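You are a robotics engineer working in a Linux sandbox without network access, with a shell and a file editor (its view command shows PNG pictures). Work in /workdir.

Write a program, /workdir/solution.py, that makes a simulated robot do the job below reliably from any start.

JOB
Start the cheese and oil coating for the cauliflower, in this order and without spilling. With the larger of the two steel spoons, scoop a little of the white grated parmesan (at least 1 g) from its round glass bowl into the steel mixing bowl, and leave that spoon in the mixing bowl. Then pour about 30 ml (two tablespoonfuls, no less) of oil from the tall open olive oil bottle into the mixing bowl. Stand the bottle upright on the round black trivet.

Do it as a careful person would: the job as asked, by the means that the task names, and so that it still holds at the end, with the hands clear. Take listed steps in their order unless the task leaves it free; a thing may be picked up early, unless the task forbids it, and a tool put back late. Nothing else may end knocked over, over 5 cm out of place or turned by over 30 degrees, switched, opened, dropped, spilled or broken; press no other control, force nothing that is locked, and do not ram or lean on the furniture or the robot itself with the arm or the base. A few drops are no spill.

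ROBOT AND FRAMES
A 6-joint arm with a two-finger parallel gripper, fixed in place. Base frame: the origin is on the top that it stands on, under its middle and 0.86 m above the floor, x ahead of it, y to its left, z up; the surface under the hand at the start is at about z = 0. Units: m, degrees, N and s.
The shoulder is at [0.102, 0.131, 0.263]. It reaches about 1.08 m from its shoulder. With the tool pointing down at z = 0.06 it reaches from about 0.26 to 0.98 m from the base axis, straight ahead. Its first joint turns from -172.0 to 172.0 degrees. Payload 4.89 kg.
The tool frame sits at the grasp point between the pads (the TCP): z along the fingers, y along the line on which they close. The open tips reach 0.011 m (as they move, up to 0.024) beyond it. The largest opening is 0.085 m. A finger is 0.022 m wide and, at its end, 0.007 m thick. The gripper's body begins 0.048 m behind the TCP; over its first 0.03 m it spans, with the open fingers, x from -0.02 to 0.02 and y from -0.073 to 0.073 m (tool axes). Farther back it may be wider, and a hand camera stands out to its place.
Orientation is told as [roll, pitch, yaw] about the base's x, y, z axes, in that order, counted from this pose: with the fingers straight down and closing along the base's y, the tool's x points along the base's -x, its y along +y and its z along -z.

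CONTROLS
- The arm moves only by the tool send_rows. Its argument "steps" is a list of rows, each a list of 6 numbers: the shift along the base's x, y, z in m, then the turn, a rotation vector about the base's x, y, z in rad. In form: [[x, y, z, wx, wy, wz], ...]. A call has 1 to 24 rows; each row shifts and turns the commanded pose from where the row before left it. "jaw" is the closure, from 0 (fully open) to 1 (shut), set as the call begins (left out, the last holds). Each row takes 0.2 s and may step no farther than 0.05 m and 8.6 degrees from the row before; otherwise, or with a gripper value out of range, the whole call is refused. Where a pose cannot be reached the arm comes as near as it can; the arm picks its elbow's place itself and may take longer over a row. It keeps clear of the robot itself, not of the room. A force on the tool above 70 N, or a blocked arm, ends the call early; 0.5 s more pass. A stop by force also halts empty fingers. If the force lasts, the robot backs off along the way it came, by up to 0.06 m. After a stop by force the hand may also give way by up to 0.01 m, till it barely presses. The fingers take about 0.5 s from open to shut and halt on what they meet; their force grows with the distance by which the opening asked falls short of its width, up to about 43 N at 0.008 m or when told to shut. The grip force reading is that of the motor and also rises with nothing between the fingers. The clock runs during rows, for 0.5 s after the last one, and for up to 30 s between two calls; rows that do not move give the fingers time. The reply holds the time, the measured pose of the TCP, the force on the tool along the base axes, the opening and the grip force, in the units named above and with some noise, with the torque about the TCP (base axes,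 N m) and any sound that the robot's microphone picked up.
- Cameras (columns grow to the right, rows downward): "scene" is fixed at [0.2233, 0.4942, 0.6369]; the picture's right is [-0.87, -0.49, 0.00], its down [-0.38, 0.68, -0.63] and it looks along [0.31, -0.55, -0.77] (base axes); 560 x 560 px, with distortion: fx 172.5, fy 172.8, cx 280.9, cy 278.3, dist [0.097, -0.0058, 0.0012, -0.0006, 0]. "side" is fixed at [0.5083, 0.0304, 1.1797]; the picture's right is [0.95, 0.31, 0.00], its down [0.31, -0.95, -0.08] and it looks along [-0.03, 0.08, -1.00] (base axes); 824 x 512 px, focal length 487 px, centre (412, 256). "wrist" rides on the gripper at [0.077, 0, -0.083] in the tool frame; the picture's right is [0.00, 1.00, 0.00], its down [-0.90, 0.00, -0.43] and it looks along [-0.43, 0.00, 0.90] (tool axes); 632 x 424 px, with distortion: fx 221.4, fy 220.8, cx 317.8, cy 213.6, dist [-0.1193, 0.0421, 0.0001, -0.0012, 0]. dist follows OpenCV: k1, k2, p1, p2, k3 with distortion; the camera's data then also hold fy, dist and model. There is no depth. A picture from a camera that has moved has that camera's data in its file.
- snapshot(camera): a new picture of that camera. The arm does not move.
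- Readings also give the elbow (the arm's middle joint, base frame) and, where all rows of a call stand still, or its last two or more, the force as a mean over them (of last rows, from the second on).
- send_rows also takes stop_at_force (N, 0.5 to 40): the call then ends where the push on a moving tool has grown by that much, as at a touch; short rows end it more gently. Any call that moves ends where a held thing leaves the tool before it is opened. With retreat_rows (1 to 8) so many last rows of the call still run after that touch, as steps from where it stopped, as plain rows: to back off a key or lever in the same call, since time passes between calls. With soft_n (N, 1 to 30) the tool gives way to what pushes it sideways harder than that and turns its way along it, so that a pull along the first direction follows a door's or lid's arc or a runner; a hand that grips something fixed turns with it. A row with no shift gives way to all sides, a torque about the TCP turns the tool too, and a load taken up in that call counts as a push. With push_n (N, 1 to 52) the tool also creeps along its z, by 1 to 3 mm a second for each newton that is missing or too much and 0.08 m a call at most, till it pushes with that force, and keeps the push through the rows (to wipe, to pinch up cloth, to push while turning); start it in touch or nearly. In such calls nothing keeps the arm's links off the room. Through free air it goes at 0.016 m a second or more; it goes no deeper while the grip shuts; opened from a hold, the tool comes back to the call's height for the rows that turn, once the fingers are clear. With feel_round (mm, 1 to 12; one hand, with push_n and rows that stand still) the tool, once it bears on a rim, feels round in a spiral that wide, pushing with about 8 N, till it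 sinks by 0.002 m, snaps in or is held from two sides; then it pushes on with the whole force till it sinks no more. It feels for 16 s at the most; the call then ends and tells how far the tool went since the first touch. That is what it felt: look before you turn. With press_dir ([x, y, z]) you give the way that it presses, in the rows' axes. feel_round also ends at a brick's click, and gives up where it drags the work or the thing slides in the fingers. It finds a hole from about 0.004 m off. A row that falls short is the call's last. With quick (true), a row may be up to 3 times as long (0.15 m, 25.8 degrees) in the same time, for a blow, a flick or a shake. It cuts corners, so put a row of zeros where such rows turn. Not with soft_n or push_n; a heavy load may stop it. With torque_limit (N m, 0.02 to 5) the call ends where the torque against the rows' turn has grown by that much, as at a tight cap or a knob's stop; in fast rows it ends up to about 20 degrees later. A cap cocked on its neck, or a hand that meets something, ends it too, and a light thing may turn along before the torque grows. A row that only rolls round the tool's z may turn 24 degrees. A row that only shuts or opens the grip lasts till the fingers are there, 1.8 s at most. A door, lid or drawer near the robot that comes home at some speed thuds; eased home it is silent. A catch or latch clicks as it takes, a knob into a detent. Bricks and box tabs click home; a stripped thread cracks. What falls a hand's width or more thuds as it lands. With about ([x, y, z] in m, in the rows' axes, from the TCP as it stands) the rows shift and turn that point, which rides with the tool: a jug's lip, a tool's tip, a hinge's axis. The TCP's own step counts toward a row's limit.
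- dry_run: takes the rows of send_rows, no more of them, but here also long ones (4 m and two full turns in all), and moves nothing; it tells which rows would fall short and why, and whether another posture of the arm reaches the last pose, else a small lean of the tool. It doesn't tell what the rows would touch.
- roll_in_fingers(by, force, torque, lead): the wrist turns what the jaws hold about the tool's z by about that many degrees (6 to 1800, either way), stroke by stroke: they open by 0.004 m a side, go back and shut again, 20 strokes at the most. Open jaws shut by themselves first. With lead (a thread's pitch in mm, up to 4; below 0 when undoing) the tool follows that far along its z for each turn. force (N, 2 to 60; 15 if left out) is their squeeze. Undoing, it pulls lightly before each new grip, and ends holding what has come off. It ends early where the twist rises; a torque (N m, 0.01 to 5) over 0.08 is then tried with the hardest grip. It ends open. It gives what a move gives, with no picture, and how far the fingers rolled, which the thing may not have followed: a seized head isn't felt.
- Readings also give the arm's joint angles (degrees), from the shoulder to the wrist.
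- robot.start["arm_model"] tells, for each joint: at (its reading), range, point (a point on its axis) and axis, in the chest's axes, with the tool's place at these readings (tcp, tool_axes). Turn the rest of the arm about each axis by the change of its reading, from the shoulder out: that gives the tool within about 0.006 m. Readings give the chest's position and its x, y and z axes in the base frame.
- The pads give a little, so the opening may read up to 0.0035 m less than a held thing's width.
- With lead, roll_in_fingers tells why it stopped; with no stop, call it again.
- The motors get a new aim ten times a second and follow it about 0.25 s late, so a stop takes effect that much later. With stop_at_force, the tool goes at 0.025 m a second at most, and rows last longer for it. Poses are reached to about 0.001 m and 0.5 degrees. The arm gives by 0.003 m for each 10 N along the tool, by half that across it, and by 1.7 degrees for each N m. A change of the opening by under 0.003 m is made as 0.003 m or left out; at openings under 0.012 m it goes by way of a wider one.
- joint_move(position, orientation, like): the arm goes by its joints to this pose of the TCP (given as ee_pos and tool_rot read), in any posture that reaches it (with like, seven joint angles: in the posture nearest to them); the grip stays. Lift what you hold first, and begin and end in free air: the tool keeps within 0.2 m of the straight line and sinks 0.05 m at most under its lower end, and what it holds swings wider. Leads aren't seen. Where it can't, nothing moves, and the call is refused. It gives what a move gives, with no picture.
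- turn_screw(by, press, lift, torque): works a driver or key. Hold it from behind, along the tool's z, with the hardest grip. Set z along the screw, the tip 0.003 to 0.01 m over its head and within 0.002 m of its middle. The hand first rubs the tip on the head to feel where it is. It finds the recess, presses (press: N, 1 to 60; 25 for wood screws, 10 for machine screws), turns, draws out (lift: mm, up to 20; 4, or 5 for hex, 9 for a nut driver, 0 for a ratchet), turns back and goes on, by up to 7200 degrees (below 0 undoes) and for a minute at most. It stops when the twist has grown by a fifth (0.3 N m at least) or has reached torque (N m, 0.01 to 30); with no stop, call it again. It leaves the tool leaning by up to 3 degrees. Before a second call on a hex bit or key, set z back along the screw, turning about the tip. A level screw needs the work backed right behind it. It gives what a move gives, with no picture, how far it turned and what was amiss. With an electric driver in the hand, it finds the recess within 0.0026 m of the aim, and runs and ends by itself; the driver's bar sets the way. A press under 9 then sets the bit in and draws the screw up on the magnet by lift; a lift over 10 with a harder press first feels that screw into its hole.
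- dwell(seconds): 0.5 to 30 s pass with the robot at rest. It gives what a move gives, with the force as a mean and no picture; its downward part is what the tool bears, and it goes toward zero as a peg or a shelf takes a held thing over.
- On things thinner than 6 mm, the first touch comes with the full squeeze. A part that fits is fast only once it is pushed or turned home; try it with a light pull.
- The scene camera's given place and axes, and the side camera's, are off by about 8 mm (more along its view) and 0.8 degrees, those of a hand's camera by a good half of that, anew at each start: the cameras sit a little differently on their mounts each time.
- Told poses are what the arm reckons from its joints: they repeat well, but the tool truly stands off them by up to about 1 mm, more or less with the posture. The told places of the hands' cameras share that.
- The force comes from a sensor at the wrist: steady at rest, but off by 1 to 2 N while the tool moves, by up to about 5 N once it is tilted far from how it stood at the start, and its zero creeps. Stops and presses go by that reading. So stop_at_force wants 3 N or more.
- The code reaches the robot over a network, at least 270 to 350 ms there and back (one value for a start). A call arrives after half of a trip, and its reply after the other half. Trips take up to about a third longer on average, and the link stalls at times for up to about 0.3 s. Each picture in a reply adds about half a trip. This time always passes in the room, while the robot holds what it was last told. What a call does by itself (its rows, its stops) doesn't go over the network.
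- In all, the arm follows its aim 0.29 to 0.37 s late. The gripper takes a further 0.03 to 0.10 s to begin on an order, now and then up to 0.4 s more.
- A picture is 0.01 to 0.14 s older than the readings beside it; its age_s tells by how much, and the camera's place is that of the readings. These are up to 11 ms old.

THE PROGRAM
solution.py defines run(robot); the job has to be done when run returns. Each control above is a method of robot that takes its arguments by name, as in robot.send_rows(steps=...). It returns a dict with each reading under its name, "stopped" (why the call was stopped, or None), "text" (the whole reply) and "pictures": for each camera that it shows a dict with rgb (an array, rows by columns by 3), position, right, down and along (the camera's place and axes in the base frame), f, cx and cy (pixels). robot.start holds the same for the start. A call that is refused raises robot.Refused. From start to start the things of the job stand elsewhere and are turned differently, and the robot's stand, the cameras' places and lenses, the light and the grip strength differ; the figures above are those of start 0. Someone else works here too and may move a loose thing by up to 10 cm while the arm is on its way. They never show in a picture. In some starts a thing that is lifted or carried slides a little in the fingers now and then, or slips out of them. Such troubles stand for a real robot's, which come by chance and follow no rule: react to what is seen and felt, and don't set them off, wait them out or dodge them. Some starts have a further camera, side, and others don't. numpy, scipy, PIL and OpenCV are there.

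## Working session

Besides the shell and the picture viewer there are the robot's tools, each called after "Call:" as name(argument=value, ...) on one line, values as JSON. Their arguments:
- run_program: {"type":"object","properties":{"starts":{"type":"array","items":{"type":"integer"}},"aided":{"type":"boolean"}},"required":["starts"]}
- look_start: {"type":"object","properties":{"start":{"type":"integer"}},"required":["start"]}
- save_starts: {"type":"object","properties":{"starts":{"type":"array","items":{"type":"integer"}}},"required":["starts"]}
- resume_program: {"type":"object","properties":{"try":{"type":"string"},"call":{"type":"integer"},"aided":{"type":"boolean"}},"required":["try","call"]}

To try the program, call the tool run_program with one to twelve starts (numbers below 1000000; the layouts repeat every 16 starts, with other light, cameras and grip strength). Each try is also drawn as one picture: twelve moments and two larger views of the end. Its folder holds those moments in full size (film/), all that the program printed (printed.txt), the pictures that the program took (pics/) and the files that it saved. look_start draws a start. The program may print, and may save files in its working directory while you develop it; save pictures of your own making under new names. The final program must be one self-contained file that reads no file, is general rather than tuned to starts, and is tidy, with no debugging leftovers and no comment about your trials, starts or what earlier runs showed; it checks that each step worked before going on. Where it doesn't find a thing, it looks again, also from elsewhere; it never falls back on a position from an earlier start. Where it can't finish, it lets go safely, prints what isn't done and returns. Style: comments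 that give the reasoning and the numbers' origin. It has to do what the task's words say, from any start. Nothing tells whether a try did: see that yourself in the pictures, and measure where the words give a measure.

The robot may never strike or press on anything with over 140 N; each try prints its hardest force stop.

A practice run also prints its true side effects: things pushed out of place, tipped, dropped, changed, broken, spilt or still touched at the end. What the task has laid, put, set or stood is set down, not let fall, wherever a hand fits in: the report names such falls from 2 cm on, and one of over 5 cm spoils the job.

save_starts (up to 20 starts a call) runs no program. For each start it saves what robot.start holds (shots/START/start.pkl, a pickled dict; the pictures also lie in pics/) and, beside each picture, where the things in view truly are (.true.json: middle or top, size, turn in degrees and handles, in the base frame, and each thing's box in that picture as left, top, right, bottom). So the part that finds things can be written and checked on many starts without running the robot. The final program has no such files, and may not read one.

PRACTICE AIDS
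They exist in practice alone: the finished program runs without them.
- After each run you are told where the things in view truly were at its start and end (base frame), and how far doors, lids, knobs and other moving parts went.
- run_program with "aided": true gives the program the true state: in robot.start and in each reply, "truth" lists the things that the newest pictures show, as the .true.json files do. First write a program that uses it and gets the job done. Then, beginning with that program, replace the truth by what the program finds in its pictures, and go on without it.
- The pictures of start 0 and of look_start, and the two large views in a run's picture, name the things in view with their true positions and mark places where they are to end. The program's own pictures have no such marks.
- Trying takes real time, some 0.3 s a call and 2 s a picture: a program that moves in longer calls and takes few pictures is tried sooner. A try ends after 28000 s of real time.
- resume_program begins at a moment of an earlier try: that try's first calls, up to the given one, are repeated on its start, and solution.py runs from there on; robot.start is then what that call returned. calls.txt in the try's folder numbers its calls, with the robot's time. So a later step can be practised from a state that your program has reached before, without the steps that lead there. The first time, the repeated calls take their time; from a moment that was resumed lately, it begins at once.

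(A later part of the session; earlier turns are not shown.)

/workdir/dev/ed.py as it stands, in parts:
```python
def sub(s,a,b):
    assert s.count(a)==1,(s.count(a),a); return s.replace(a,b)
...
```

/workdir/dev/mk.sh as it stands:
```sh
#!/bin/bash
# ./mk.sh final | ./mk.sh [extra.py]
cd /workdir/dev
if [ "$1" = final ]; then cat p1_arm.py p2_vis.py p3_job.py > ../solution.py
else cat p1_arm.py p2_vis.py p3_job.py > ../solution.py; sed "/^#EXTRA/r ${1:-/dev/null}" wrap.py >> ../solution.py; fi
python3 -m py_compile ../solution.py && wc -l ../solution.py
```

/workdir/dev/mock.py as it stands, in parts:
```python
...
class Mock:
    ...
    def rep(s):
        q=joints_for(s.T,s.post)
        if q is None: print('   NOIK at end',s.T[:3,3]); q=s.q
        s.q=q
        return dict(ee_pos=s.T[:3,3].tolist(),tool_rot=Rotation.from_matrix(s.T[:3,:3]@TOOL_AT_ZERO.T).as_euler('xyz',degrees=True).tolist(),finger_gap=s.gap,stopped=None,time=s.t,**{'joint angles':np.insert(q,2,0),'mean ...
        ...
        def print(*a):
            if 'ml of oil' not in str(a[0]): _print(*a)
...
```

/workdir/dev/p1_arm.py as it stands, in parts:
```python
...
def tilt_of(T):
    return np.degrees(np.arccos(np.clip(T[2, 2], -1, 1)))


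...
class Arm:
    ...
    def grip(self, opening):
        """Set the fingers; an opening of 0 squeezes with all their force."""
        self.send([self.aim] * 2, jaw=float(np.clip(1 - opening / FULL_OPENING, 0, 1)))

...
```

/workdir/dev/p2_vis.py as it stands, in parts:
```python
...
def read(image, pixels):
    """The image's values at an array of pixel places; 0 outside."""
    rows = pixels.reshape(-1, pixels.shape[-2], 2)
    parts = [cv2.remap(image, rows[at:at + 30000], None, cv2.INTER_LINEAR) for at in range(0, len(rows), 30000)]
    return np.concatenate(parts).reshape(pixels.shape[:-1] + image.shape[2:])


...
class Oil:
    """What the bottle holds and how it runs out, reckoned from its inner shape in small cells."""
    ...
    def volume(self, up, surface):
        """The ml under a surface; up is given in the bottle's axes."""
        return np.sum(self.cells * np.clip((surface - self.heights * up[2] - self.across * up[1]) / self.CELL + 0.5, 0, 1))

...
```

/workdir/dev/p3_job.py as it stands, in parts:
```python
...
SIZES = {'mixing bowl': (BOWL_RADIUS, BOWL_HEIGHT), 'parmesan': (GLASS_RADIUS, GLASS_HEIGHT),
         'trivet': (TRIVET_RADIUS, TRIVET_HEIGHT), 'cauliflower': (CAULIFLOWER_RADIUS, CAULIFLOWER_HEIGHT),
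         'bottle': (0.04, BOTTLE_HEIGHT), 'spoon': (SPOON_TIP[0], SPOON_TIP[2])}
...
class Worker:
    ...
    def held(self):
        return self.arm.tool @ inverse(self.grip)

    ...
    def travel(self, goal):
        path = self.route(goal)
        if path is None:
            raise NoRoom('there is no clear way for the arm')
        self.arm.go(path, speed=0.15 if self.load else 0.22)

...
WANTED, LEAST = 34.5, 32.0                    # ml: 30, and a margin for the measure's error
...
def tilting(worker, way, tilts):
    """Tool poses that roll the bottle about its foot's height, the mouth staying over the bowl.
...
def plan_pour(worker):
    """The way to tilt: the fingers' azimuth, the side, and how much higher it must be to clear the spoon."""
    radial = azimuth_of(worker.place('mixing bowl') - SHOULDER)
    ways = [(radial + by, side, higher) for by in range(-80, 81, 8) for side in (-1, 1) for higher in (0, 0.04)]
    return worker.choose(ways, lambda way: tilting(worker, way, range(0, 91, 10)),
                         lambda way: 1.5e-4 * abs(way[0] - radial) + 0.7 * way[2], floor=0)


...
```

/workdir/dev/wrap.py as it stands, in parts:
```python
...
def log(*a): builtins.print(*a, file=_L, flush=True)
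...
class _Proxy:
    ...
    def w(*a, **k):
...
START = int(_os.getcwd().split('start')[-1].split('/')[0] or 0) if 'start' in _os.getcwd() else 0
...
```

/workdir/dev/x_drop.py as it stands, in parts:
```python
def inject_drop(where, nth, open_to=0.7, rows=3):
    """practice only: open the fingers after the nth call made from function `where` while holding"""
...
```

```bash
cd /workdir/dev; cat wrap.py; echo ------; cat mock.py; echo -----; cat mocks.sh; echo ----; cat x1.py; echo ----; cat x_drop.py; echo ---; cat lib.py; cat ed.py
```

```text
# ---- DEV WRAPPER
import builtins, pickle, sys as _sys, time as _time, warnings, traceback as _tb
warnings.filterwarnings('ignore')
np.set_printoptions(precision=4, suppress=True, linewidth=200)
_L = open('log.txt', 'w'); _T0 = _time.time()
def log(*a): builtins.print(*a, file=_L, flush=True)
def print(*a): log('PRINT', *a); builtins.print(*a)
def _who():
    f = _sys._getframe(2); names = []
    while f: names.append(f.f_code.co_name); f = f.f_back
    return [n for n in names if n not in ('g', 'look', 'send', 'follow', 'go', 'w', 'look_at', '_run_code', 'rest', 'measure_bottle', 'run', '<module>')][:2]
_NAMES = {'mixing bowl': 'small mixing bowl', 'parmesan': 'parmesan bowl', 'trivet': 'trivet', 'bottle': 'olive oil bottle', 'spoon': 'spoon', 'cauliflower': 'cauliflower'}
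class _Proxy:
    def __init__(s, r): s._r = r; s.start = r.start; s.Refused = r.Refused; s.n = 0; s.last = r.start; s.truth = {}; s._t(r.start); pickle.dump(dict(r.start, last={a: b for a, b in r.start.items() if a not in ('pictures', 'truth')}), open('v000_start.pkl', 'wb'))
    def _t(s, rep):
        for t in rep.get('truth', []):
            o = s.truth.get(t['name'])
            if o and t['name'] in ('small mixing bowl', 'parmesan bowl', 'trivet', 'cauliflower') and np.linalg.norm(np.subtract(o['centre'], t['centre'])) > 0.002: log('   !!MOVED', t['name'], o['centre'], t['centre'])
            s.truth[t['name']] = t
    def __getattr__(s, name):
        f = getattr(s._r, name)
        def g(**k):
            s.n += 1; who = _who()
            try: rep = f(**k)
            except s._r.Refused as e:
                log('#%d %s REFUSED %s' % (s.n, name, e)); raise
            s._t(rep)
            if name == 'snapshot':
                d = dict(rep); d['last'] = {a: b for a, b in s.last.items() if a not in ('pictures', 'truth')}
                d['state'] = dict(mount=WORKER.mount.copy(), load=WORKER.load, grip=WORKER.grip.copy(), places=dict(WORKER.places))
                pickle.dump(d, open('v%03d_%s.pkl' % (s.n, '-'.join(who)), 'wb')); log('#%d snap %s' % (s.n, who))
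            elif 'ee_pos' in rep:
                s.last = rep
                log('#%d %s %s%s t=%.1f real=%d p=%s q=%s F=%s gap=%s %s %s' % (s.n, who[0], name[:5], len(k['steps']) if 'steps' in k else '', rep['time'], _time.time() - _T0, rep['ee_pos'], [int(x) for x in rep['joint angles']], rep.get('mean force', rep['force']), rep['finger_gap'], rep['stopped'] or '', rep.get('sound', '')))
            return rep
        return g
def _vs(name, T):
    t = PROXY.truth.get(_NAMES[name])
    if not t: return str(T[:3, 3])
    c = apply(T, np.array([0, 0, t['size'][2] / 2]))
    e = Rotation.from_matrix(T[:3, :3]).as_euler('ZYX', degrees=True)
    return '%s err=%s yaw %.0f/%s pitch,roll %.0f,%.0f/%s' % (np.round(T[:3, 3], 3), np.round(1000 * (c - t['centre'])).astype(int), e[0], t.get('yaw'), e[1], e[2], t.get('tilt'))
_depth = [0]
def _spy(f, name, label):
    def w(*a, **k):
        t = _time.process_time(); _depth[0] += 1
        try: r = f(*a, **k)
        finally: _depth[0] -= 1
        if _depth[0] == 0:
            if name is None: log('   ', label, np.round(r, 4))
            else:
                for T, sc in (r[:2] if isinstance(r, list) else [r]): log('   ', label, '%.2f' % sc, _vs(a[1] if name == 'RIM' else name, T), 'cpu %.1f' % (_time.process_time() - t))
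        return r
    return w
for _n in list(FINDERS): FINDERS[_n] = (_spy(FINDERS[_n][0], _n, 'find ' + _n), FINDERS[_n][1])
for _f, _n in (('fit_spoon', 'spoon'), ('fit_bottle', 'bottle'), ('find_bottle', 'bottle'), ('lying_spoons', 'spoon'), ('leaning_spoon', 'spoon'), ('find_cauliflower', 'cauliflower'), ('oil_level', None), ('heap_on', None), ('calibrate', None), ('held_spoon', 'spoon'), ('spoon_in_space', 'spoon'), ('fit_rim', 'RIM')):
    if _f in globals(): globals()[_f] = _spy(globals()[_f], _n, _f)
_init, _choose = Worker.__init__, Worker.choose
def _init2(s, robot):
    global WORKER
    WORKER = s; _init(s, robot)
def _choose2(s, options, path_of, *a, **r):
    o = _choose(s, options, path_of, *a, **r); log('    choose', o, 'room %.3f' % s.room(path_of(o), **{k: v for k, v in r.items() if k != 'cost'})); return o
Worker.__init__, Worker.choose = _init2, _choose2
import os as _os
START = int(_os.getcwd().split('start')[-1].split('/')[0] or 0) if 'start' in _os.getcwd() else 0
#EXTRA
_run = run
def run(robot):
    global PROXY
    PROXY = _Proxy(robot)
    try: _run(PROXY)
    except Exception: log(_tb.format_exc()); raise
    log('mount', WORKER.mount[:3, 3] * 1000)
------
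"""kinematic mock: tests planning only"""
from lib import *
import traceback
exec(open('/workdir/dev/p3_job.py').read())
LAY=pickle.load(open('/workdir/dev/layouts.pkl','rb'))
PIC=pickle.load(open(sorted(glob.glob(DIRS[0]+'/v*survey.pkl'))[0],'rb'))['pictures']['wrist']
NAMES={'mixing bowl':'small mixing bowl','parmesan':'parmesan bowl','trivet':'trivet','bottle':'olive oil bottle','spoon':'spoon','cauliflower':'cauliflower'}
class Mock:
    class Refused(Exception): pass
    def __init__(s):
        s.T=pose([.5128,-.004,.3993],TOOL_AT_ZERO); s.post=USUAL; s.gap=.085; s.t=0; s.n=0; s.minroom=(9,''); s.start=s.rep(); s.start['pictures']=s.snapshot()['pictures']
    def rep(s):
        q=joints_for(s.T,s.post)
        if q is None: print('   NOIK at end',s.T[:3,3]); q=s.q
        s.q=q
        return dict(ee_pos=s.T[:3,3].tolist(),tool_rot=Rotation.from_matrix(s.T[:3,:3]@TOOL_AT_ZERO.T).as_euler('xyz',degrees=True).tolist(),finger_gap=s.gap,stopped=None,time=s.t,**{'joint angles':np.insert(q,2,0),'mean force':[0,0,0]})
    def send_rows(s,steps,jaw=None,**k):
        assert 1<=len(steps)<=24,len(steps)
        if jaw is not None: s.gap=(1-jaw)*.085 if jaw<1 else (.008 if s.post==USUAL else .061)
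        for r in steps:
            r=np.array(r); assert np.linalg.norm(r[:3])<=.05 and np.degrees(np.linalg.norm(r[3:]))<=8.6,r
            s.T=pose(s.T[:3,3]+r[:3],Rotation.from_rotvec(r[3:]).as_matrix()@s.T[:3,:3])
            if joints_for(s.T,s.post) is None: print('   noik',s.T[:3,3])
        s.t+=.2*len(steps)+.9; s.n+=1
        return dict(s.rep(),stopped='touch' if k.get('stop_at_force')==5 else None)
    def dwell(s,seconds): s.t+=seconds+.8; return s.rep()
    def joint_move(s,position,orientation,like):
        s.T=pose(position,Rotation.from_euler('xyz',orientation,degrees=True).as_matrix()@TOOL_AT_ZERO); s.post=USUAL if like[5]>0 else FLIPPED; s.t+=5; return s.rep()
    def snapshot(s,camera=None):
        R=s.T[:3,:3]; p=dict(PIC); a=CAMERA_LEAN; s.t+=.6
        p.update(position=apply(s.T,CAMERA),right=R@Y,down=R@[-cos(a),0,-sin(a)],along=R@[-sin(a),0,cos(a)])
        return {'pictures':{'wrist':p}}
def setup(L,rng=None):
    global calibrate,find_cauliflower,lying_spoons,fit_spoon,fit_bottle,find_bottle,facing_label,oil_level,heap_on,TR,LEVEL,held_spoon,spoon_in_space,leaning_spoon,fit_rim
    TR={n:standing(L[m]['centre'],L[m].get('yaw',0)) for n,m in NAMES.items()}
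    if rng is not None:
        for _ in range(100):
            n=rng.choice(list(NAMES)[:5]); P=shifted(TR[n],rng.uniform(.04,.1)*heading(rng.uniform(0,360)))
            if all(np.linalg.norm(P[:3,3]-TR[o][:3,3])>SIZES[n][0]+SIZES[o][0]+.01 for o in TR if o!=n) and np.linalg.norm(P[:3,3])>.24+SIZES[n][0]: TR[n]=P; print('  moved',n,P[:2,3]); break
    calibrate=lambda v,m:500
    for n in FINDERS: FINDERS[n]=((lambda n:lambda v,c,h:(TR[n],1.))(n),FINDERS[n][1])
    find_bottle=FINDERS['bottle'][0]
    find_cauliflower=lambda v,c,h:(TR['cauliflower'],1); lying_spoons=lambda v,c,h:[(TR['spoon'],1)]
    fit_spoon=fit_bottle=lambda v,s,*a,**k:(s,1.); facing_label=lambda v,b:b; heap_on=lambda v,s:.02 if tilt_of(s)<30 else 0; held_spoon=lambda v,t,l,p:(l,1.); spoon_in_space=lambda v,g,f:(g,1.); fit_rim=lambda v,n,c,**k:(standing(c),1.); leaning_spoon=lambda v,n,c:(W.places.get('spoon',TR['spoon']),float('spoon' in W.places))
    oil_level=lambda s,lo,hi:((lo+hi)/2,1)
_choose,_travel,_vant=Worker.choose,Worker.travel,Worker.look_at
OUT=[]
def choose(s,options,path_of,cost=lambda o:0,**r):
    try: o=_choose(s,options,path_of,cost,**r)
    except NoRoom:
        G=sorted(((s.room(path_of(o),**r),o) for o in options),key=lambda x:-x[0])[:3]
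        for g,o in G:
            path=path_of(o)
            if g==-1: _print('     unreachable'); break
            B=np.vstack([np.vstack([links(joints_for(T,s.arm.posture))[1],carried(T,hand_balls(s.arm.gap))]+([carried(T@inverse(s.grip),WRAPS[s.load])] if s.load else [])) for T in path]); n=len(B)//len(path)
            P=s.posts(r.get('without',())); C=[(min(clearance(b[None],[p],-9) for b in B),p) for p in P]; c,p=min(C,key=lambda x:x[0]); i=np.argmin([clearance(b[None],[p],-9) for b in B])
            _print('     best',np.round(o,2),'%.3f'%g,'post',np.round(p,2),'%.3f'%c,'step %d ball %d'%(i//n,i%n),'fence %.3f'%np.min(s.fence-B[:,:3]@FENCE_SIDES.T-B[:,3:]),'floor %.3f'%np.min(B[:,2]-B[:,3]))
        raise
    OUT.append('%s%s:%d'%(sys._getframe(2).f_code.co_name[:5],(np.round(o).astype(int) if np.size(o)<2 else ','.join('%.2g'%x if abs(x)<1 else '%d'%x for x in o)),1000*s.room(path_of(o),**r))); return o
def travel(s,g):
    global W
    W=s; p=s.route(g); gap=s.room(p) if p else -9
    if gap<.02: OUT.append('T(%s)%d'%(sys._getframe(1).f_code.co_name[:7],1000*gap))
    _travel(s,g)
def vant(s,c,r,att,near,*a,**k):
    v=_vant(s,c,r,att,near,*a,**k); OUT.append('v%d/%d'%tuple(np.array(apart(s.arm.aim,near))*[100,1])); return v
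Worker.choose,Worker.travel,Worker.look_at=choose,travel,vant
_print=print
if __name__=='__main__':
    seed=(int(sys.argv[1]) or None) if len(sys.argv)>1 else None
    rng=None if seed is None else np.random.default_rng(seed)
    for k,L in enumerate(LAY):
        if len(sys.argv)>2 and k%2!=int(sys.argv[2]): continue
        setup(L,rng)
        if len(sys.argv)>3 and str(100+k) not in sys.argv[3]: continue
        m=Mock(); OUT.clear(); t0=time.time()
        def print(*a):
            if 'ml of oil' not in str(a[0]): _print(*a)
        try: run(m)
        except Exception: traceback.print_exc(); break
        _print(100+k,'t=%d n=%d cpu=%d'%(m.t,m.n,time.time()-t0),' '.join(o for i,o in enumerate(OUT) if o[0]!='v' and o not in OUT[:i] and (o[0]=='T' or int(o.split(':')[1])<25 or '0.04' in o)),flush=True)
-----
export OMP_NUM_THREADS=1
for s in "$@"; do (timeout 250 python3 mock.py $s 0 > /tmp/m0.txt 2>&1 & timeout 250 python3 mock.py $s 1 > /tmp/m1.txt 2>&1; wait); cat /tmp/m0.txt /tmp/m1.txt > /tmp/mock_$s.txt; done
----
def inject_drop(where, nth, open_to=0.7, rows=3):
    """practice only: open the fingers after the nth call made from function `where` while holding"""
    seen = [0]; _send = Arm.send
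    def send(s, poses, **o):
        r = _send(s, poses, **o)
        names = []; f = _sys._getframe(1)
        while f: names.append(f.f_code.co_name); f = f.f_back
        if s.holding and all(w in names for w in where.split('+')):
            seen[0] += 1
            if seen[0] == nth:
                log('   >>> INJECTED DROP', where, nth)
                s.robot.send_rows(steps=[[0] * 6] * rows, jaw=open_to); s.note(s.robot.send_rows(steps=[[0] * 6] * 3, jaw=1.0))
                raise Mishap('injected')
        return r
    Arm.send = send
if 208 <= START <= 213:
    _leave, _pick = leave_in_bowl, pick_spoon
    def pick_spoon(w):
        w.free_spot = w.place('spoon'); _pick(w)
    def fake(w):
        SIZES['real'] = SIZES['mixing bowl']; w.places['real'] = w.places['mixing bowl']; w.places['mixing bowl'] = standing(w.free_spot)
    def unfake(w): w.places['mixing bowl'] = w.places.pop('real')
    def leave_in_bowl(w):
        fake(w)
        az = w.choose(range(0, 360, 10), lambda a: spoon_path(w, 'mixing bowl', a, DUMP), without=['mixing bowl'], floor=-1)
        path = spoon_path(w, 'mixing bowl', az, DUMP); w.travel(path[0]); gauge_spoon(w)
        w.arm.go(path, speed=0.08, spin=25); gauge_spoon(w); w.arm.go(path[::-1]); unfake(w); w.done('cheese into the bowl'); _leave(w)
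    PLANS = [[(90, 2), (60, 3), (75, 0.4)], [(60, 2), (100, 0.4), (45, 4)], [(75, 3), (45, 2), (110, 0.4)]][START % 3]
    def pour(w, oil, level):
        fake(w); w.still_there = lambda n: True
        def gauge(lo, hi):
            w.arm.rest(1.4); oil.volumes.append(oil.volume(oil_level([gauge_bottle(w)], lo, hi)[0]))
        way = plan_pour(w); w.travel(tilting(w, way, [0])[0]); gauge(level - 0.004, level + 0.004)
        for excess, hold in PLANS:
            def secs(p, tilt):
                log('   CAL vol %.1f tilt %.2f excess %.1f hold %.1f' % (oil.volumes[-1], tilt, oil.volumes[-1] - np.interp(tilt, oil.tilts, oil.kept), hold)); return hold
            oil.excess_for = lambda p: excess; oil.seconds_for = secs
            pour_portion(w, way, oil, 0); gauge(oil.level(oil.volumes[-1] - 45), oil.level(oil.volumes[-1] + 3))
            log('   CAL got %.1f total %.1f' % (oil.volumes[-2] - oil.volumes[-1], oil.poured()))
        print('measured', round(oil.poured(), 1)); unfake(w); w.done('oil into the bowl')
else:
    add_oil = lambda w: None
    inject_drop(*{214: ('pick_spoon', 1), 215: ('scoop+travel', 1), 216: ('scoop', 3), 217: ('scoop', 5), 218: ('leave_in_bowl+travel', 2), 219: ('scoop+travel', 2)}[START])
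----
def inject_drop(where, nth, open_to=0.7, rows=3):
    """practice only: open the fingers after the nth call made from function `where` while holding"""
    seen = [0]; _send = Arm.send
    def send(s, poses, **o):
        r = _send(s, poses, **o)
        names = []; f = _sys._getframe(1)
        while f: names.append(f.f_code.co_name); f = f.f_back
        if s.holding and all(w in names for w in where.split('+')):
            seen[0] += 1
            if seen[0] == nth:
                log('   >>> INJECTED DROP', where, nth)
                s.robot.send_rows(steps=[[0] * 6] * rows, jaw=open_to); s.note(s.robot.send_rows(steps=[[0] * 6] * 3, jaw=1.0))
                raise Mishap('injected')
        return r
    Arm.send = send
---
import pickle,glob,sys,time,warnings,os
warnings.filterwarnings('ignore')
exec(open('/workdir/dev/p1_arm.py').read()+open('/workdir/dev/p2_vis.py').read())
np.set_printoptions(precision=4, suppress=True, linewidth=200)
sys.path.insert(0,'/workdir/dev'); from mos import mosaic
def tool_of(r): return pose(r['ee_pos'],Rotation.from_euler('xyz', r['tool_rot'], degrees=True).as_matrix() @ TOOL_AT_ZERO)
def load(f,mount,extra=(),soft=.7):
    d=pickle.load(open(f,'rb')); r=d['last']
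    v=View(d['pictures']['wrist'],mount,tool_of(r),hand_parts(r['finger_gap'])+list(extra),soft); v.truth={t['name']:t for t in d.get('truth',[])}; v.file=f; v.last=r
    return v
def views(d,tag,mount): return [load(f,mount) for f in sorted(glob.glob(d+'/v*_'+tag+'.pkl'))]
def truth(vs):
    t={}
    for v in vs: t.update(v.truth)
    return t
DIRS=sorted(glob.glob('/workdir/runs/01[23]_start*'))
def mount_of(d):
    f=d+'/mount.npy'
    if not os.path.exists(f):
        m=np.eye(4); calibrate(views(d,'survey',m),m); np.save(f,m)
    return np.load(f)
def bgr(v): return v.rgb[:,:,::-1].astype(np.uint8).copy()
def show(ims,cols,sc=1,names=None): cv2.imwrite('/workdir/pics/m.png',mosaic(ims,cols,sc,names))
def dots(im,px,col=(0,0,255),sc=1):
    for p in px.reshape(-1,2): cv2.circle(im,(int((p[0]+.5)*sc*16-8),int((p[1]+.5)*sc*16-8)),12,col,-1,cv2.LINE_AA,4)
    return im
def loadv(f,at_load=True,mount=None,soft=.7):
    d=pickle.load(open(f,'rb')); st=d.get('state'); r=d['last']
    if st is None: st=dict(mount=np.eye(4),load=None,grip=np.eye(4),places={})
    extra=[] if at_load or not st['load'] else [apply(np.linalg.inv(st['grip']),p) for p in HIDES[st['load']]]
    v=load(f,st['mount'] if mount is None else mount,extra,soft); v.state=st; v.held=v.tool@np.linalg.inv(st['grip']); return v
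def files(pat): return sorted(glob.glob('/workdir/runs/'+pat))
def crop(v,x0,x1,y0,y1,sc,marks=()):
    im=cv2.resize(bgr(v)[y0:y1,x0:x1],None,fx=sc,fy=sc,interpolation=cv2.INTER_CUBIC)
    for px,col in marks: dots(im,px-[x0,y0],col,sc)
    return im
def tag(f): return f.split('/')[-2][-8:]+'/'+f.split('/')[-1][:-4][:22]

def serr(T,v,name='spoon'):
    t=v.truth.get(name)
    if not t: return '-'
    e=Rotation.from_matrix(T[:3,:3]).as_euler('ZYX',degrees=True)
    return 'err%s ypr %.0f,%.0f,%.0f/%s,%s'%(np.round(1e3*(apply(T,np.array([0,0,t['size'][2]/2 if name!='spoon' else .009]))-t['centre'])).astype(int),*e,t.get('yaw'),t.get('tilt'))
def sub(s,a,b):
    assert s.count(a)==1,(s.count(a),a); return s.replace(a,b)
def cut(s,a,b,new=''):
    assert s.count(a)==1,(s.count(a),a)
    i=s.index(a); j=s.index(b,i) if b else len(s); return s[:i]+new+s[j:]
```

```bash
cd /workdir/dev; python3 - <<'E'
from ed import *
s=open('mock.py').read()
s=sub(s,"    def dwell(s,seconds)","""    def dry_run(s,steps):
        assert 1<=len(steps)<=24
        a=np.array(steps); assert np.linalg.norm(a[:,:3],axis=1).sum()<4 and np.linalg.norm(a[:,3:],axis=1).sum()<4*np.pi
        s.t+=.35; return {}
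    def dwell(s,seconds)""")
s=sub(s,"facing_label,oil_level,heap_on,","held_bottle,track_bottle,oil_surface,heap_on,")
s=sub(s," facing_label=lambda v,b:b;"," held_bottle=lambda v,l,p:(l,1.); track_bottle=lambda v,l,p,r:(l,1.);")
s=sub(s,"    oil_level=lambda s,lo,hi:((lo+hi)/2,1)","""    from scipy.optimize import brentq
    O=Oil(); VOL=[float(np.random.default_rng(0).uniform(380,510))]; n=[0]
    def oil_surface(v,b):
        n[0]+=1; vol=VOL[0]-17*max(n[0]-2,0)
        return brentq(lambda h:O.volume(b[2,:3],h)-vol,-.1,.3),1.""")
open('mock.py','w').write(s)
s=open('wrap.py').read()
s=sub(s,"('oil_level', None), ","('oil_surface', None), ('held_bottle', 'bottle'), ('track_bottle', 'bottle'), ")
s=sub(s,"            elif 'ee_pos' in rep:","""            elif name == 'dry_run':
                if 'would fall short' in rep: log('#%d DRY %s %s' % (s.n, who, rep['text'][:200].replace('\\n', ' ')))
            elif 'ee_pos' in rep:""")
s=sub(s,"import os as _os","""_gauge, _mend = gauge_oil, Oil.mend
def gauge_oil(w, oil, prints=None):
    v = _gauge(w, oil, prints); log('    VOLUME %.1f tilt %.2f grip %s' % (v, tilt_of(w.held()), np.round(w.grip[:3, 3] * 1000, 1))); return v
def _mend2(s, m, e):
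    _mend(s, m, e); log('    PORTION measured %.1f expected %.1f poured %.1f clinging %.1f' % (m, e, s.poured, s.clinging))
Oil.mend = _mend2
import os as _os""")
open('wrap.py','w').write(s)
E
./mk.sh && time bash mocks.sh 0; cat /tmp/mock_0.txt
```

```text
1716 ../solution.py
100 t=232 n=61 cpu=5 T(look_at)-9000
102 t=233 n=61 cpu=5 T(look_at)-9000
104 t=229 n=61 cpu=5 
106 t=225 n=60 cpu=5 bring70:21 T(look_at)-9000
108 t=246 n=63 cpu=5 bring280:15 T(look_at)-9000
110 t=226 n=60 cpu=4 
112 t=229 n=60 cpu=5 
114 t=230 n=60 cpu=5 
101 t=231 n=60 cpu=5 T(look_at)-9000
103 t=226 n=59 cpu=5 
105 t=232 n=60 cpu=5 
107 t=231 n=60 cpu=5 
109 t=225 n=60 cpu=5 
111 t=232 n=60 cpu=5 T(look_at)-9000
113 t=231 n=61 cpu=5 bring70:21 T(look_at)-9000
115 t=233 n=63 cpu=5 
real	0m42.619s
user	1m21.599s
sys	0m2.404s
```

```bash
cd /workdir/dev; cat x_drop.py > x2.py; cat >> x2.py <<'E'
if 220 <= START <= 225:
    add_cheese = lambda w: None
    if START == 225: WANTED, LEAST = 70, 66
    _pour, _g2 = pour, gauge_oil
    def pour(w, oil):
        SIZES['real'] = SIZES['mixing bowl']; w.places['real'] = w.places['mixing bowl']; w.places['mixing bowl'] = w.places['trivet']
        w.still_there = lambda n: True
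        global come_to_pour
        def come_to_pour(w):
            way = plan_pour(w); w.travel(tilting(w, way, [0])[0]); return way
        try: _pour(w, oil)
        finally:
            w.places['mixing bowl'] = w.places.pop('real'); print('measured', round(oil.poured, 1))
    def gauge_oil(w, oil, prints=None):
        global SETTLE
        if prints is not None or START % 2:
            for SETTLE in (0.2, 0.4, 0.6):
                with suppress(Mishap): _g2(w, oil, prints)
        SETTLE = 2.0
        return _g2(w, oil, prints)
else:
    add_oil = lambda w: None
    inject_drop(*{226: ('pick_spoon', 1), 227: ('scoop+travel', 1), 228: ('scoop', 3), 229: ('scoop', 5), 230: ('leave_in_bowl+travel', 2), 231: ('scoop+travel', 2)}[START])
E
./mk.sh x2.py
```

```text
1754 ../solution.py
```

Call:
run_program(starts=[220,221,222,223,224,225,226,227,228,229,230,231], aided=true)

```text
start 220: the program ran to its end; ended at 163 s after 98 calls; force stops 0; side effects: spilled 31 ml or g; something was spilt; picture: runs/017_start220/film.png
truly, at the start (base frame, m): spoon middle [0.68, 0.001, 0.009], turned -23.0 degrees; parmesan bowl middle [0.188, 0.353, 0.022], turned 1.0 degrees; small mixing bowl middle [0.391, -0.103, 0.039], turned 122.0 degrees; olive oil bottle middle [0.852, 0.194, 0.144], turned -104.0 degrees; trivet middle [0.66, 0.19, 0.009], turned 0.0 degrees; seasoning dish middle [0.468, 0.132, 0.012], turned -1.0 degrees; garlic dish middle [0.587, 0.326, 0.012], turned -3.0 degrees; teaspoon middle [0.83, 0.125, 0.007], turned 4.0 degrees
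truly, at the end (base frame, m): spoon middle [0.68, 0.001, 0.009], turned -23.0 degrees; parmesan bowl middle [0.188, 0.353, 0.022], turned 1.0 degrees; small mixing bowl middle [0.391, -0.103, 0.039], turned 122.0 degrees; olive oil bottle middle [0.658, 0.193, 0.162], turned -73.0 degrees; trivet middle [0.66, 0.19, 0.009], turned 0.0 degrees; seasoning dish middle [0.468, 0.132, 0.012], turned -1.0 degrees; pepper dish middle [0.348, 0.138, 0.012], turned 0.0 degrees; glass oil cup middle [0.451, 0.328, 0.022], turned 0.0 degrees; salt dish middle [0.24, 0.14, 0.012], turned -1.0 degrees; garlic dish middle [0.587, 0.326, 0.012], turned -3.0 degrees; butter pat middle [0.335, 0.332, 0.016]; butter pat middle [0.307, 0.319, 0.011]; butter bowl middle [0.319, 0.33, 0.021], turned 0.0 degrees; butter pat middle [0.311, 0.354, 0.022]; teaspoon middle [0.83, 0.125, 0.007], turned 4.0 degrees; lid middle [0.86, -0.05, 0.01], turned 0.0 degrees
measured 33.6

start 221: the program ran to its end; ended at 234 s after 143 calls; force stops 0; side effects: spilled 36 ml or g; something was spilt; picture: runs/017_start221/film.png
truly, at the start (base frame, m): spoon middle [0.357, -0.52, 0.009], turned -136.0 degrees; parmesan bowl middle [0.386, 0.109, 0.022], turned -42.0 degrees; small mixing bowl middle [0.208, -0.311, 0.039], turned 166.0 degrees; olive oil bottle middle [0.751, -0.423, 0.144], turned -43.0 degrees; trivet middle [0.521, -0.364, 0.009], turned 49.0 degrees; garlic dish middle [0.645, -0.184, 0.012], turned -47.0 degrees; glass oil cup middle [0.551, -0.086, 0.022], turned -45.0 degrees; seasoning dish middle [0.424, -0.238, 0.012], turned -46.0 degrees; butter pat middle [0.472, -0.002, 0.016]; butter bowl middle [0.459, 0.008, 0.021], turned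 -45.0 degrees; butter pat middle [0.47, 0.031, 0.022]; butter pat middle [0.442, 0.008, 0.011]
truly, at the end (base frame, m): spoon middle [0.357, -0.52, 0.009], turned -136.0 degrees; parmesan bowl middle [0.386, 0.109, 0.022], turned -42.0 degrees; small mixing bowl middle [0.208, -0.311, 0.039], turned 166.0 degrees; olive oil bottle middle [0.517, -0.363, 0.162], turned -66.0 degrees; trivet middle [0.521, -0.364, 0.009], turned 49.0 degrees; seasoning dish middle [0.424, -0.238, 0.012], turned -46.0 degrees; glass oil cup middle [0.551, -0.086, 0.022], turned -45.0 degrees; pepper dish middle [0.344, -0.149, 0.012], turned -45.0 degrees; butter pat middle [0.472, -0.002, 0.016]; butter bowl middle [0.459, 0.008, 0.021], turned -45.0 degrees; garlic dish middle [0.645, -0.184, 0.012], turned -47.0 degrees; butter pat middle [0.442, 0.008, 0.011]; butter pat middle [0.47, 0.031, 0.022]; salt dish middle [0.269, -0.071, 0.012], turned -46.0 degrees; oven glove middle [0.573, 0.235, 0.014], turned -43.0 degrees; cauliflower middle [0.262, 0.198, 0.052], turned -45.0 degrees
truly, parts that move: dial turns from 0 (shut) to 355 (open) degrees: 0 at the start, 0 to 0 on the way, 0 at the end
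Trying again: the bottle has slid in the fingers
measured 34.4

start 222: the program ran to its end; ended at 155 s after 87 calls; force stops 0; side effects: spilled 18 ml or g; something was spilt; picture: runs/017_start222/film.png
truly, at the start (base frame, m): spoon middle [0.688, -0.581, 0.009], turned 139.0 degrees; parmesan bowl middle [0.695, -0.073, 0.022], turned -45.0 degrees; small mixing bowl middle [0.458, -0.516, 0.039], turned -142.0 degrees; olive oil bottle middle [0.719, -0.798, 0.144], turned 115.0 degrees; trivet middle [0.919, -0.509, 0.009], turned -45.0 degrees; pepper dish middle [0.662, -0.325, 0.012], turned -45.0 degrees; salt dish middle [0.587, -0.247, 0.012], turned -46.0 degrees; seasoning dish middle [0.743, -0.415, 0.012], turned -46.0 degrees
truly, at the end (base frame, m): spoon middle [0.688, -0.581, 0.009], turned 139.0 degrees; parmesan bowl middle [0.695, -0.073, 0.022], turned -45.0 degrees; small mixing bowl middle [0.458, -0.516, 0.039], turned -142.0 degrees; olive oil bottle middle [0.921, -0.506, 0.162], turned 133.0 degrees; trivet middle [0.919, -0.509, 0.009], turned -45.0 degrees; seasoning dish middle [0.743, -0.415, 0.012], turned -46.0 degrees; glass oil cup middle [0.869, -0.263, 0.022], turned -45.0 degrees; garlic dish middle [0.964, -0.361, 0.012], turned -47.0 degrees; pepper dish middle [0.662, -0.325, 0.012], turned -45.0 degrees; butter pat middle [0.79, -0.178, 0.016]; butter bowl middle [0.777, -0.168, 0.021], turned -45.0 degrees; butter pat middle [0.761, -0.168, 0.011]; butter pat middle [0.788, -0.146, 0.022]; salt dish middle [0.587, -0.247, 0.012], turned -46.0 degrees; teaspoon middle [0.994, -0.675, 0.007], turned -41.0 degrees
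measured 32.3

start 223: the program ran to its end; ended at 181 s after 110 calls; force stops 0; side effects: spilled 31 ml or g; something was spilt; picture: runs/017_start223/film.png
truly, at the start (base frame, m): spoon middle [0.603, 0.026, 0.009], turned 27.0 degrees; parmesan bowl middle [0.193, 0.34, 0.022], turned 0.0 degrees; small mixing bowl middle [0.386, -0.054, 0.039], turned -1.0 degrees; olive oil bottle middle [0.863, 0.039, 0.144], turned 17.0 degrees; trivet middle [0.66, 0.19, 0.009], turned 0.0 degrees; glass oil cup middle [0.451, 0.328, 0.022], turned 0.0 degrees; garlic dish middle [0.587, 0.326, 0.012], turned -3.0 degrees; butter pat middle [0.335, 0.332, 0.016]; butter bowl middle [0.319, 0.33, 0.021], turned 0.0 degrees; butter pat middle [0.311, 0.354, 0.022]; seasoning dish middle [0.468, 0.132, 0.012], turned -1.0 degrees; butter pat middle [0.307, 0.319, 0.011]
truly, at the end (base frame, m): spoon middle [0.603, 0.026, 0.009], turned 27.0 degrees; parmesan bowl middle [0.193, 0.34, 0.022], turned 0.0 degrees; small mixing bowl middle [0.386, -0.054, 0.039], turned -1.0 degrees; olive oil bottle middle [0.658, 0.194, 0.162], turned 19.0 degrees; trivet middle [0.66, 0.19, 0.009], turned 0.0 degrees; seasoning dish middle [0.468, 0.132, 0.012], turned -1.0 degrees; pepper dish middle [0.348, 0.138, 0.012], turned 0.0 degrees; glass oil cup middle [0.451, 0.328, 0.022], turned 0.0 degrees; salt dish middle [0.24, 0.14, 0.012], turned -1.0 degrees; garlic dish middle [0.587, 0.326, 0.012], turned -3.0 degrees; butter pat middle [0.335, 0.332, 0.016]; butter bowl middle [0.319, 0.33, 0.021], turned 0.0 degrees; butter pat middle [0.307, 0.319, 0.011]; butter pat middle [0.311, 0.354, 0.022]; teaspoon middle [0.83, 0.125, 0.007],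 turned 4.0 degrees; lid middle [0.86, -0.05, 0.01], turned 0.0 degrees
measured 32.5

start 224: the program ran to its end; ended at 169 s after 101 calls; force stops 0; side effects: spilled 35 ml or g; something was spilt; picture: runs/017_start224/film.png
truly, at the start (base frame, m): spoon middle [0.63, -0.067, 0.009], turned -167.0 degrees; parmesan bowl middle [0.193, 0.34, 0.022], turned 0.0 degrees; small mixing bowl middle [0.411, -0.087, 0.039], turned -88.0 degrees; olive oil bottle middle [0.868, -0.128, 0.144], turned -15.0 degrees; trivet middle [0.65, 0.171, 0.009], turned -89.0 degrees; seasoning dish middle [0.468, 0.132, 0.012], turned -1.0 degrees; garlic dish middle [0.587, 0.326, 0.012], turned -3.0 degrees; glass oil cup middle [0.451, 0.328, 0.022], turned 0.0 degrees; pepper dish middle [0.348, 0.138, 0.012], turned 0.0 degrees; teaspoon middle [0.83, 0.125, 0.007], turned 4.0 degrees; butter pat middle [0.335, 0.332, 0.016]; butter bowl middle [0.319, 0.33, 0.021], turned 0.0 degrees; lid middle [0.86, -0.05, 0.01], turned 0.0 degrees; butter pat middle [0.307, 0.319, 0.011]
truly, at the end (base frame, m): spoon middle [0.63, -0.067, 0.009], turned -167.0 degrees; parmesan bowl middle [0.193, 0.34, 0.022], turned 0.0 degrees; small mixing bowl middle [0.411, -0.087, 0.039], turned -88.0 degrees; olive oil bottle middle [0.652, 0.169, 0.162], turned 7.0 degrees; trivet middle [0.65, 0.171, 0.009], turned -89.0 degrees; seasoning dish middle [0.468, 0.132, 0.012], turned -1.0 degrees; pepper dish middle [0.348, 0.138, 0.012], turned 0.0 degrees; glass oil cup middle [0.451, 0.328, 0.022], turned 0.0 degrees; butter pat middle [0.335, 0.332, 0.016]; salt dish middle [0.24, 0.14, 0.012], turned -1.0 degrees; butter bowl middle [0.319,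 0.33, 0.021], turned 0.0 degrees; butter pat middle [0.307, 0.319, 0.011]; butter pat middle [0.311, 0.354, 0.022]; garlic dish middle [0.587, 0.326, 0.012], turned -3.0 degrees; cauliflower middle [0.045, 0.326, 0.052], turned 0.0 degrees; teaspoon middle [0.83, 0.125, 0.007], turned 4.0 degrees
measured 35.1

start 225: the program ran to its end; ended at 240 s after 141 calls; force stops 0; side effects: spilled 71 ml or g; something was spilt; picture: runs/017_start225/film.png
truly, at the start (base frame, m): spoon middle [0.375, -0.484, 0.009], turned -54.0 degrees; parmesan bowl middle [0.377, 0.103, 0.022], turned -45.0 degrees; small mixing bowl middle [0.21, -0.305, 0.039], turned -33.0 degrees; olive oil bottle middle [0.658, -0.671, 0.144], turned -125.0 degrees; trivet middle [0.532, -0.329, 0.009], turned -46.0 degrees
truly, at the end (base frame, m): spoon middle [0.375, -0.484, 0.009], turned -54.0 degrees; parmesan bowl middle [0.377, 0.103, 0.022], turned -45.0 degrees; small mixing bowl middle [0.21, -0.305, 0.039], turned -33.0 degrees; olive oil bottle middle [0.539, -0.327, 0.162], turned -161.0 degrees; trivet middle [0.532, -0.329, 0.009], turned -46.0 degrees; glass oil cup middle [0.551, -0.087, 0.022], turned -45.0 degrees; butter pat middle [0.472, -0.002, 0.016]; butter bowl middle [0.459, 0.008, 0.021], turned -45.0 degrees; butter pat middle [0.442, 0.008, 0.011]; butter pat middle [0.47, 0.031, 0.022]; seasoning dish middle [0.424, -0.238, 0.012], turned -46.0 degrees; pepper dish middle [0.344, -0.149, 0.012], turned -45.0 degrees; garlic dish middle [0.645, -0.184, 0.012], turned -48.0 degrees; salt dish middle [0.269, -0.071, 0.012], turned -46.0 degrees; oven glove middle [0.573, 0.235, 0.014], turned -43.0 degrees; cauliflower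 middle [0.262, 0.198, 0.052], turned -45.0 degrees
truly, parts that move: dial turns from 0 (shut) to 355 (open) degrees: 0 at the start, 0 to 0 on the way, 0 at the end
measured 69.2

start 226: the program ran to its end; ended at 167 s after 101 calls; force stops 0; side effects: none; picture: runs/017_start226/film.png
truly, at the start (base frame, m): spoon middle [0.544, -0.626, 0.009], turned -9.0 degrees; parmesan bowl middle [0.624, -0.003, 0.022], turned -45.0 degrees; small mixing bowl middle [0.457, -0.372, 0.039], turned 106.0 degrees; olive oil bottle middle [0.781, -0.69, 0.144], turned 121.0 degrees; trivet middle [0.779, -0.429, 0.009], turned 46.0 degrees; cauliflower middle [0.51, 0.092, 0.052], turned -45.0 degrees; steel pot middle [0.212, 0.332, 0.139], turned -45.0 degrees; dial middle [0.672, 0.318, 0.048], turned to 0.0 degrees (shut 0.0, open 355.0); salt dish middle [0.517, -0.177, 0.012], turned -46.0 degrees; butter pat middle [0.718, -0.075, 0.022]; butter pat middle [0.69, -0.097, 0.011]; butter bowl middle [0.706, -0.098, 0.021], turned -45.0 degrees; kitchen timer middle [0.672, 0.318, 0.017], turned -45.0 degrees; butter pat middle [0.72, -0.108, 0.016]
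truly, at the end (base frame, m): spoon middle [0.41, -0.379, 0.059], turned 4.0 degrees; parmesan bowl middle [0.624, -0.003, 0.022], turned -45.0 degrees; small mixing bowl middle [0.457, -0.372, 0.039], turned 106.0 degrees; olive oil bottle middle [0.781, -0.69, 0.144], turned 121.0 degrees; trivet middle [0.779, -0.429, 0.009], turned 46.0 degrees; pepper dish middle [0.591, -0.255, 0.012], turned -45.0 degrees; salt dish middle [0.517, -0.177, 0.012], turned -46.0 degrees; seasoning dish middle [0.672, -0.344, 0.012], turned -46.0 degrees; butter pat middle [0.69, -0.097, 0.011]; butter bowl middle [0.706, -0.098, 0.021], turned -45.0 degrees; butter pat middle [0.72, -0.108, 0.016]
truly, parts that move: dial turns from 0 (shut) to 355 (open) degrees: 0 at the start, 0 to 0 on the way, 0 at the end
Trying again: injected

start 227: the program ran to its end; ended at 575 s after 326 calls; force stops 0; side effects: herb dish was pushed out of place; picture: runs/017_start227/film.png
truly, at the start (base frame, m): spoon middle [0.908, -0.067, 0.009], turned -124.0 degrees; parmesan bowl middle [0.493, 0.39, 0.022], turned 0.0 degrees; small mixing bowl middle [0.658, -0.027, 0.039], turned -74.0 degrees; olive oil bottle middle [1.06, 0.032, 0.144], turned 116.0 degrees; trivet middle [0.916, 0.211, 0.009], turned -99.0 degrees; salt dish middle [0.54, 0.19, 0.012], turned -1.0 degrees; pepper dish middle [0.648, 0.188, 0.012], turned 0.0 degrees; cauliflower middle [0.345, 0.376, 0.052], turned 0.0 degrees; butter bowl middle [0.619, 0.38, 0.021], turned 0.0 degrees; butter pat middle [0.607, 0.369, 0.011]; butter pat middle [0.611, 0.404, 0.022]; butter pat middle [0.635, 0.382, 0.016]
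truly, at the end (base frame, m): spoon middle [0.501, 0.248, 0.009], turned 170.0 degrees; parmesan bowl middle [0.494, 0.39, 0.022], turned 0.0 degrees; small mixing bowl middle [0.658, -0.027, 0.039], turned -74.0 degrees; olive oil bottle middle [1.06, 0.032, 0.144], turned 116.0 degrees; trivet middle [0.916, 0.211, 0.009], turned -99.0 degrees; butter pat middle [0.607, 0.369, 0.011]; butter bowl middle [0.619, 0.38, 0.021], turned 0.0 degrees; salt dish middle [0.542, 0.188, 0.012], turned 2.0 degrees; butter pat middle [0.611, 0.404, 0.022]; butter pat middle [0.635, 0.382, 0.016]; pepper dish middle [0.635, 0.188, 0.012], turned 3.0 degrees; cauliflower middle [0.345, 0.376, 0.052], turned 0.0 degrees; seasoning dish middle [0.704, 0.182, 0.012], turned 3.0 degrees; glass oil cup middle [0.751, 0.378, 0.022], turned 0.0 degrees; oven glove middle [0.539, 0.621, 0.014], turned 2.0 degrees; garlic dish middle [0.887, 0.376, 0.012], turned -3.0 degrees
truly, parts that move: dial turns from 0 (shut) to 355 (open) degrees: 0 at the start, 0 to 0 on the way, 0 at the end; hot plate dial turns from 0 (shut) to -240 (open) degrees: -0 at the start, -0 to -0 on the way, -0 at the end
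Trying again: injected
Trying again: the held thing slipped out of the fingers
Trying again: the fingers shut to 0 mm, which is not the spoon
Trying again: the fingers shut to 0 mm, which is not the spoon
Stopped: the large spoon was not found. Not done: cheese into the bowl, spoon left in the bowl, oil into the bowl, bottle on the trivet.

start 228: the program ran to its end; ended at 408 s after 252 calls; force stops 0; side effects: none; picture: runs/017_start228/film.png
truly, at the start (base frame, m): spoon middle [0.585, -0.069, 0.009], turned 131.0 degrees; parmesan bowl middle [0.193, 0.34, 0.022], turned 0.0 degrees; small mixing bowl middle [0.368, -0.121, 0.039], turned 151.0 degrees; olive oil bottle middle [0.847, 0.051, 0.144], turned -124.0 degrees; trivet middle [0.66, 0.19, 0.009], turned 0.0 degrees; seasoning dish middle [0.468, 0.132, 0.012], turned -1.0 degrees; glass oil cup middle [0.451, 0.328, 0.022], turned 0.0 degrees; garlic dish middle [0.587, 0.326, 0.012], turned -3.0 degrees; pepper dish middle [0.348, 0.138, 0.012], turned 0.0 degrees; butter pat middle [0.335, 0.332, 0.016]; butter bowl middle [0.319, 0.33, 0.021], turned 0.0 degrees; butter pat middle [0.311, 0.354, 0.022]; butter pat middle [0.307, 0.319, 0.011]; salt dish middle [0.24, 0.14, 0.012], turned -1.0 degrees
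truly, at the end (base frame, m): spoon middle [0.32, -0.161, 0.066], turned 42.0 degrees; parmesan bowl middle [0.193, 0.34, 0.022], turned 0.0 degrees; small mixing bowl middle [0.368, -0.121, 0.039], turned 150.0 degrees; olive oil bottle middle [0.847, 0.051, 0.144], turned -124.0 degrees; trivet middle [0.66, 0.19, 0.009], turned 0.0 degrees; pepper dish middle [0.348, 0.138, 0.012], turned 0.0 degrees; seasoning dish middle [0.468, 0.132, 0.012], turned -1.0 degrees; salt dish middle [0.24, 0.14, 0.012], turned -1.0 degrees
truly, parts that move: dial turns from 0 (shut) to 355 (open) degrees: 0 at the start, 0 to 0 on the way, 0 at the end
Trying again: the fingers shut to 0 mm, which is not the spoon
Trying again: the spoon has turned in the fingers
Trying again: the held thing slipped out of the fingers
Trying again: injected

start 229: the program ran to its end; ended at 210 s after 121 calls; force stops 0; side effects: none; picture: runs/017_start229/film.png
truly, at the start (base frame, m): spoon middle [0.684, -0.072, 0.009], turned -80.0 degrees; parmesan bowl middle [0.193, 0.34, 0.022], turned 0.0 degrees; small mixing bowl middle [0.384, -0.039, 0.039], turned 8.0 degrees; olive oil bottle middle [0.853, 0.034, 0.144], turned 14.0 degrees; trivet middle [0.66, 0.19, 0.009], turned 0.0 degrees
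truly, at the end (base frame, m): spoon middle [0.367, -0.078, 0.058], turned 62.0 degrees; parmesan bowl middle [0.194, 0.34, 0.022], turned 0.0 degrees; small mixing bowl middle [0.384, -0.039, 0.039], turned 8.0 degrees; olive oil bottle middle [0.853, 0.034, 0.144], turned 14.0 degrees; trivet middle [0.66, 0.19, 0.009], turned 0.0 degrees; pepper dish middle [0.348, 0.138, 0.012], turned 0.0 degrees; seasoning dish middle [0.468, 0.132, 0.012], turned -1.0 degrees; salt dish middle [0.24, 0.14, 0.012], turned -1.0 degrees; butter pat middle [0.307, 0.319, 0.011]; butter bowl middle [0.319, 0.33, 0.021], turned 0.0 degrees; butter pat middle [0.335, 0.332, 0.016]; glass oil cup middle [0.451, 0.328, 0.022], turned 0.0 degrees; butter pat middle [0.311, 0.354, 0.022]
Trying again: injected

start 230: the program ran to its end; ended at 274 s after 153 calls; force stops 0; side effects: none; picture: runs/017_start230/film.png
truly, at the start (base frame, m): spoon middle [0.597, -0.006, 0.009], turned -119.0 degrees; parmesan bowl middle [0.193, 0.34, 0.022], turned 0.0 degrees; small mixing bowl middle [0.383, -0.104, 0.039], turned -71.0 degrees; olive oil bottle middle [0.845, 0.032, 0.144], turned -105.0 degrees; trivet middle [0.66, 0.19, 0.009], turned 0.0 degrees; glass oil cup middle [0.451, 0.328, 0.022], turned 0.0 degrees; butter pat middle [0.311, 0.354, 0.022]; butter pat middle [0.335, 0.332, 0.016]; butter bowl middle [0.319, 0.33, 0.021], turned 0.0 degrees; butter pat middle [0.307, 0.319, 0.011]; garlic dish middle [0.587, 0.326, 0.012], turned -3.0 degrees
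truly, at the end (base frame, m): spoon middle [0.597, -0.002, 0.009], turned -119.0 degrees; parmesan bowl middle [0.193, 0.34, 0.022], turned 0.0 degrees; small mixing bowl middle [0.38, -0.105, 0.039], turned -70.0 degrees; olive oil bottle middle [0.845, 0.032, 0.144], turned -105.0 degrees; trivet middle [0.66, 0.19, 0.009], turned 0.0 degrees; seasoning dish middle [0.468, 0.132, 0.012], turned -1.0 degrees; lid middle [0.86, -0.05, 0.01], turned 0.0 degrees; teaspoon middle [0.83, 0.125, 0.007], turned 4.0 degrees; pepper dish middle [0.348, 0.138, 0.012], turned 0.0 degrees; garlic dish middle [0.587, 0.326, 0.012], turned -3.0 degrees; glass oil cup middle [0.451, 0.328, 0.022], turned 0.0 degrees; salt dish middle [0.24, 0.14, 0.012], turned -1.0 degrees; whisk middle [0.965, 0.23, 0.023], turned 92.0 degrees; butter pat middle [0.335, 0.332, 0.016]; butter bowl middle [0.319, 0.33, 0.021], turned 0.0 degrees; butter pat middle [0.307, 0.319, 0.011]
Trying again: injected
Stopped: too little cheese stays on the spoon. Not done: cheese into the bowl, spoon left in the bowl, oil into the bowl, bottle on the trivet.

start 231: the program ran to its end; ended at 288 s after 153 calls; force stops 0; side effects: none; picture: runs/017_start231/film.png
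truly, at the start (base frame, m): spoon middle [0.7, -0.605, 0.009], turned -97.0 degrees; parmesan bowl middle [0.66, -0.038, 0.022], turned -45.0 degrees; small mixing bowl middle [0.448, -0.487, 0.039], turned 83.0 degrees; olive oil bottle middle [0.79, -0.723, 0.144], turned 108.0 degrees; trivet middle [0.884, -0.473, 0.009], turned -45.0 degrees; salt dish middle [0.552, -0.212, 0.012], turned -46.0 degrees; pepper dish middle [0.627, -0.29, 0.012], turned -45.0 degrees; cauliflower middle [0.545, 0.057, 0.052], turned -45.0 degrees
truly, at the end (base frame, m): spoon middle [0.703, 0.004, 0.042], turned -140.0 degrees; parmesan bowl middle [0.66, -0.038, 0.022], turned -45.0 degrees; small mixing bowl middle [0.448, -0.487, 0.039], turned 83.0 degrees; olive oil bottle middle [0.79, -0.723, 0.144], turned 108.0 degrees; trivet middle [0.884, -0.473, 0.009], turned -45.0 degrees; glass oil cup middle [0.834, -0.228, 0.022], turned -45.0 degrees; garlic dish middle [0.928, -0.325, 0.012], turned -47.0 degrees; butter pat middle [0.755, -0.143, 0.016]; butter bowl middle [0.742, -0.133, 0.021], turned -45.0 degrees; butter pat middle [0.753, -0.11, 0.022]; butter pat middle [0.725, -0.133, 0.011]; seasoning dish middle [0.707, -0.379, 0.012], turned -46.0 degrees; pepper dish middle [0.627, -0.29, 0.012], turned -45.0 degrees; salt dish middle [0.552, -0.212, 0.012], turned -46.0 degrees; potted succulent middle [1.212, -0.224, 0.071], turned -45.0 degrees; oven glove middle [0.856, 0.094, 0.014], turned -43.0 degrees
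truly, parts that move: dial turns from 0 (shut) to 355 (open) degrees: 0 at the start, 0 to 0 on the way, 0 at the end; hot plate dial turns from 0 (shut) to -240 (open) degrees: -0 at the start, -0 to -0 on the way, -0 at the end
Trying again: injected
Stopped: the large spoon was not found. Not done: cheese into the bowl, spoon left in the bowl, oil into the bowl, bottle on the trivet.
```

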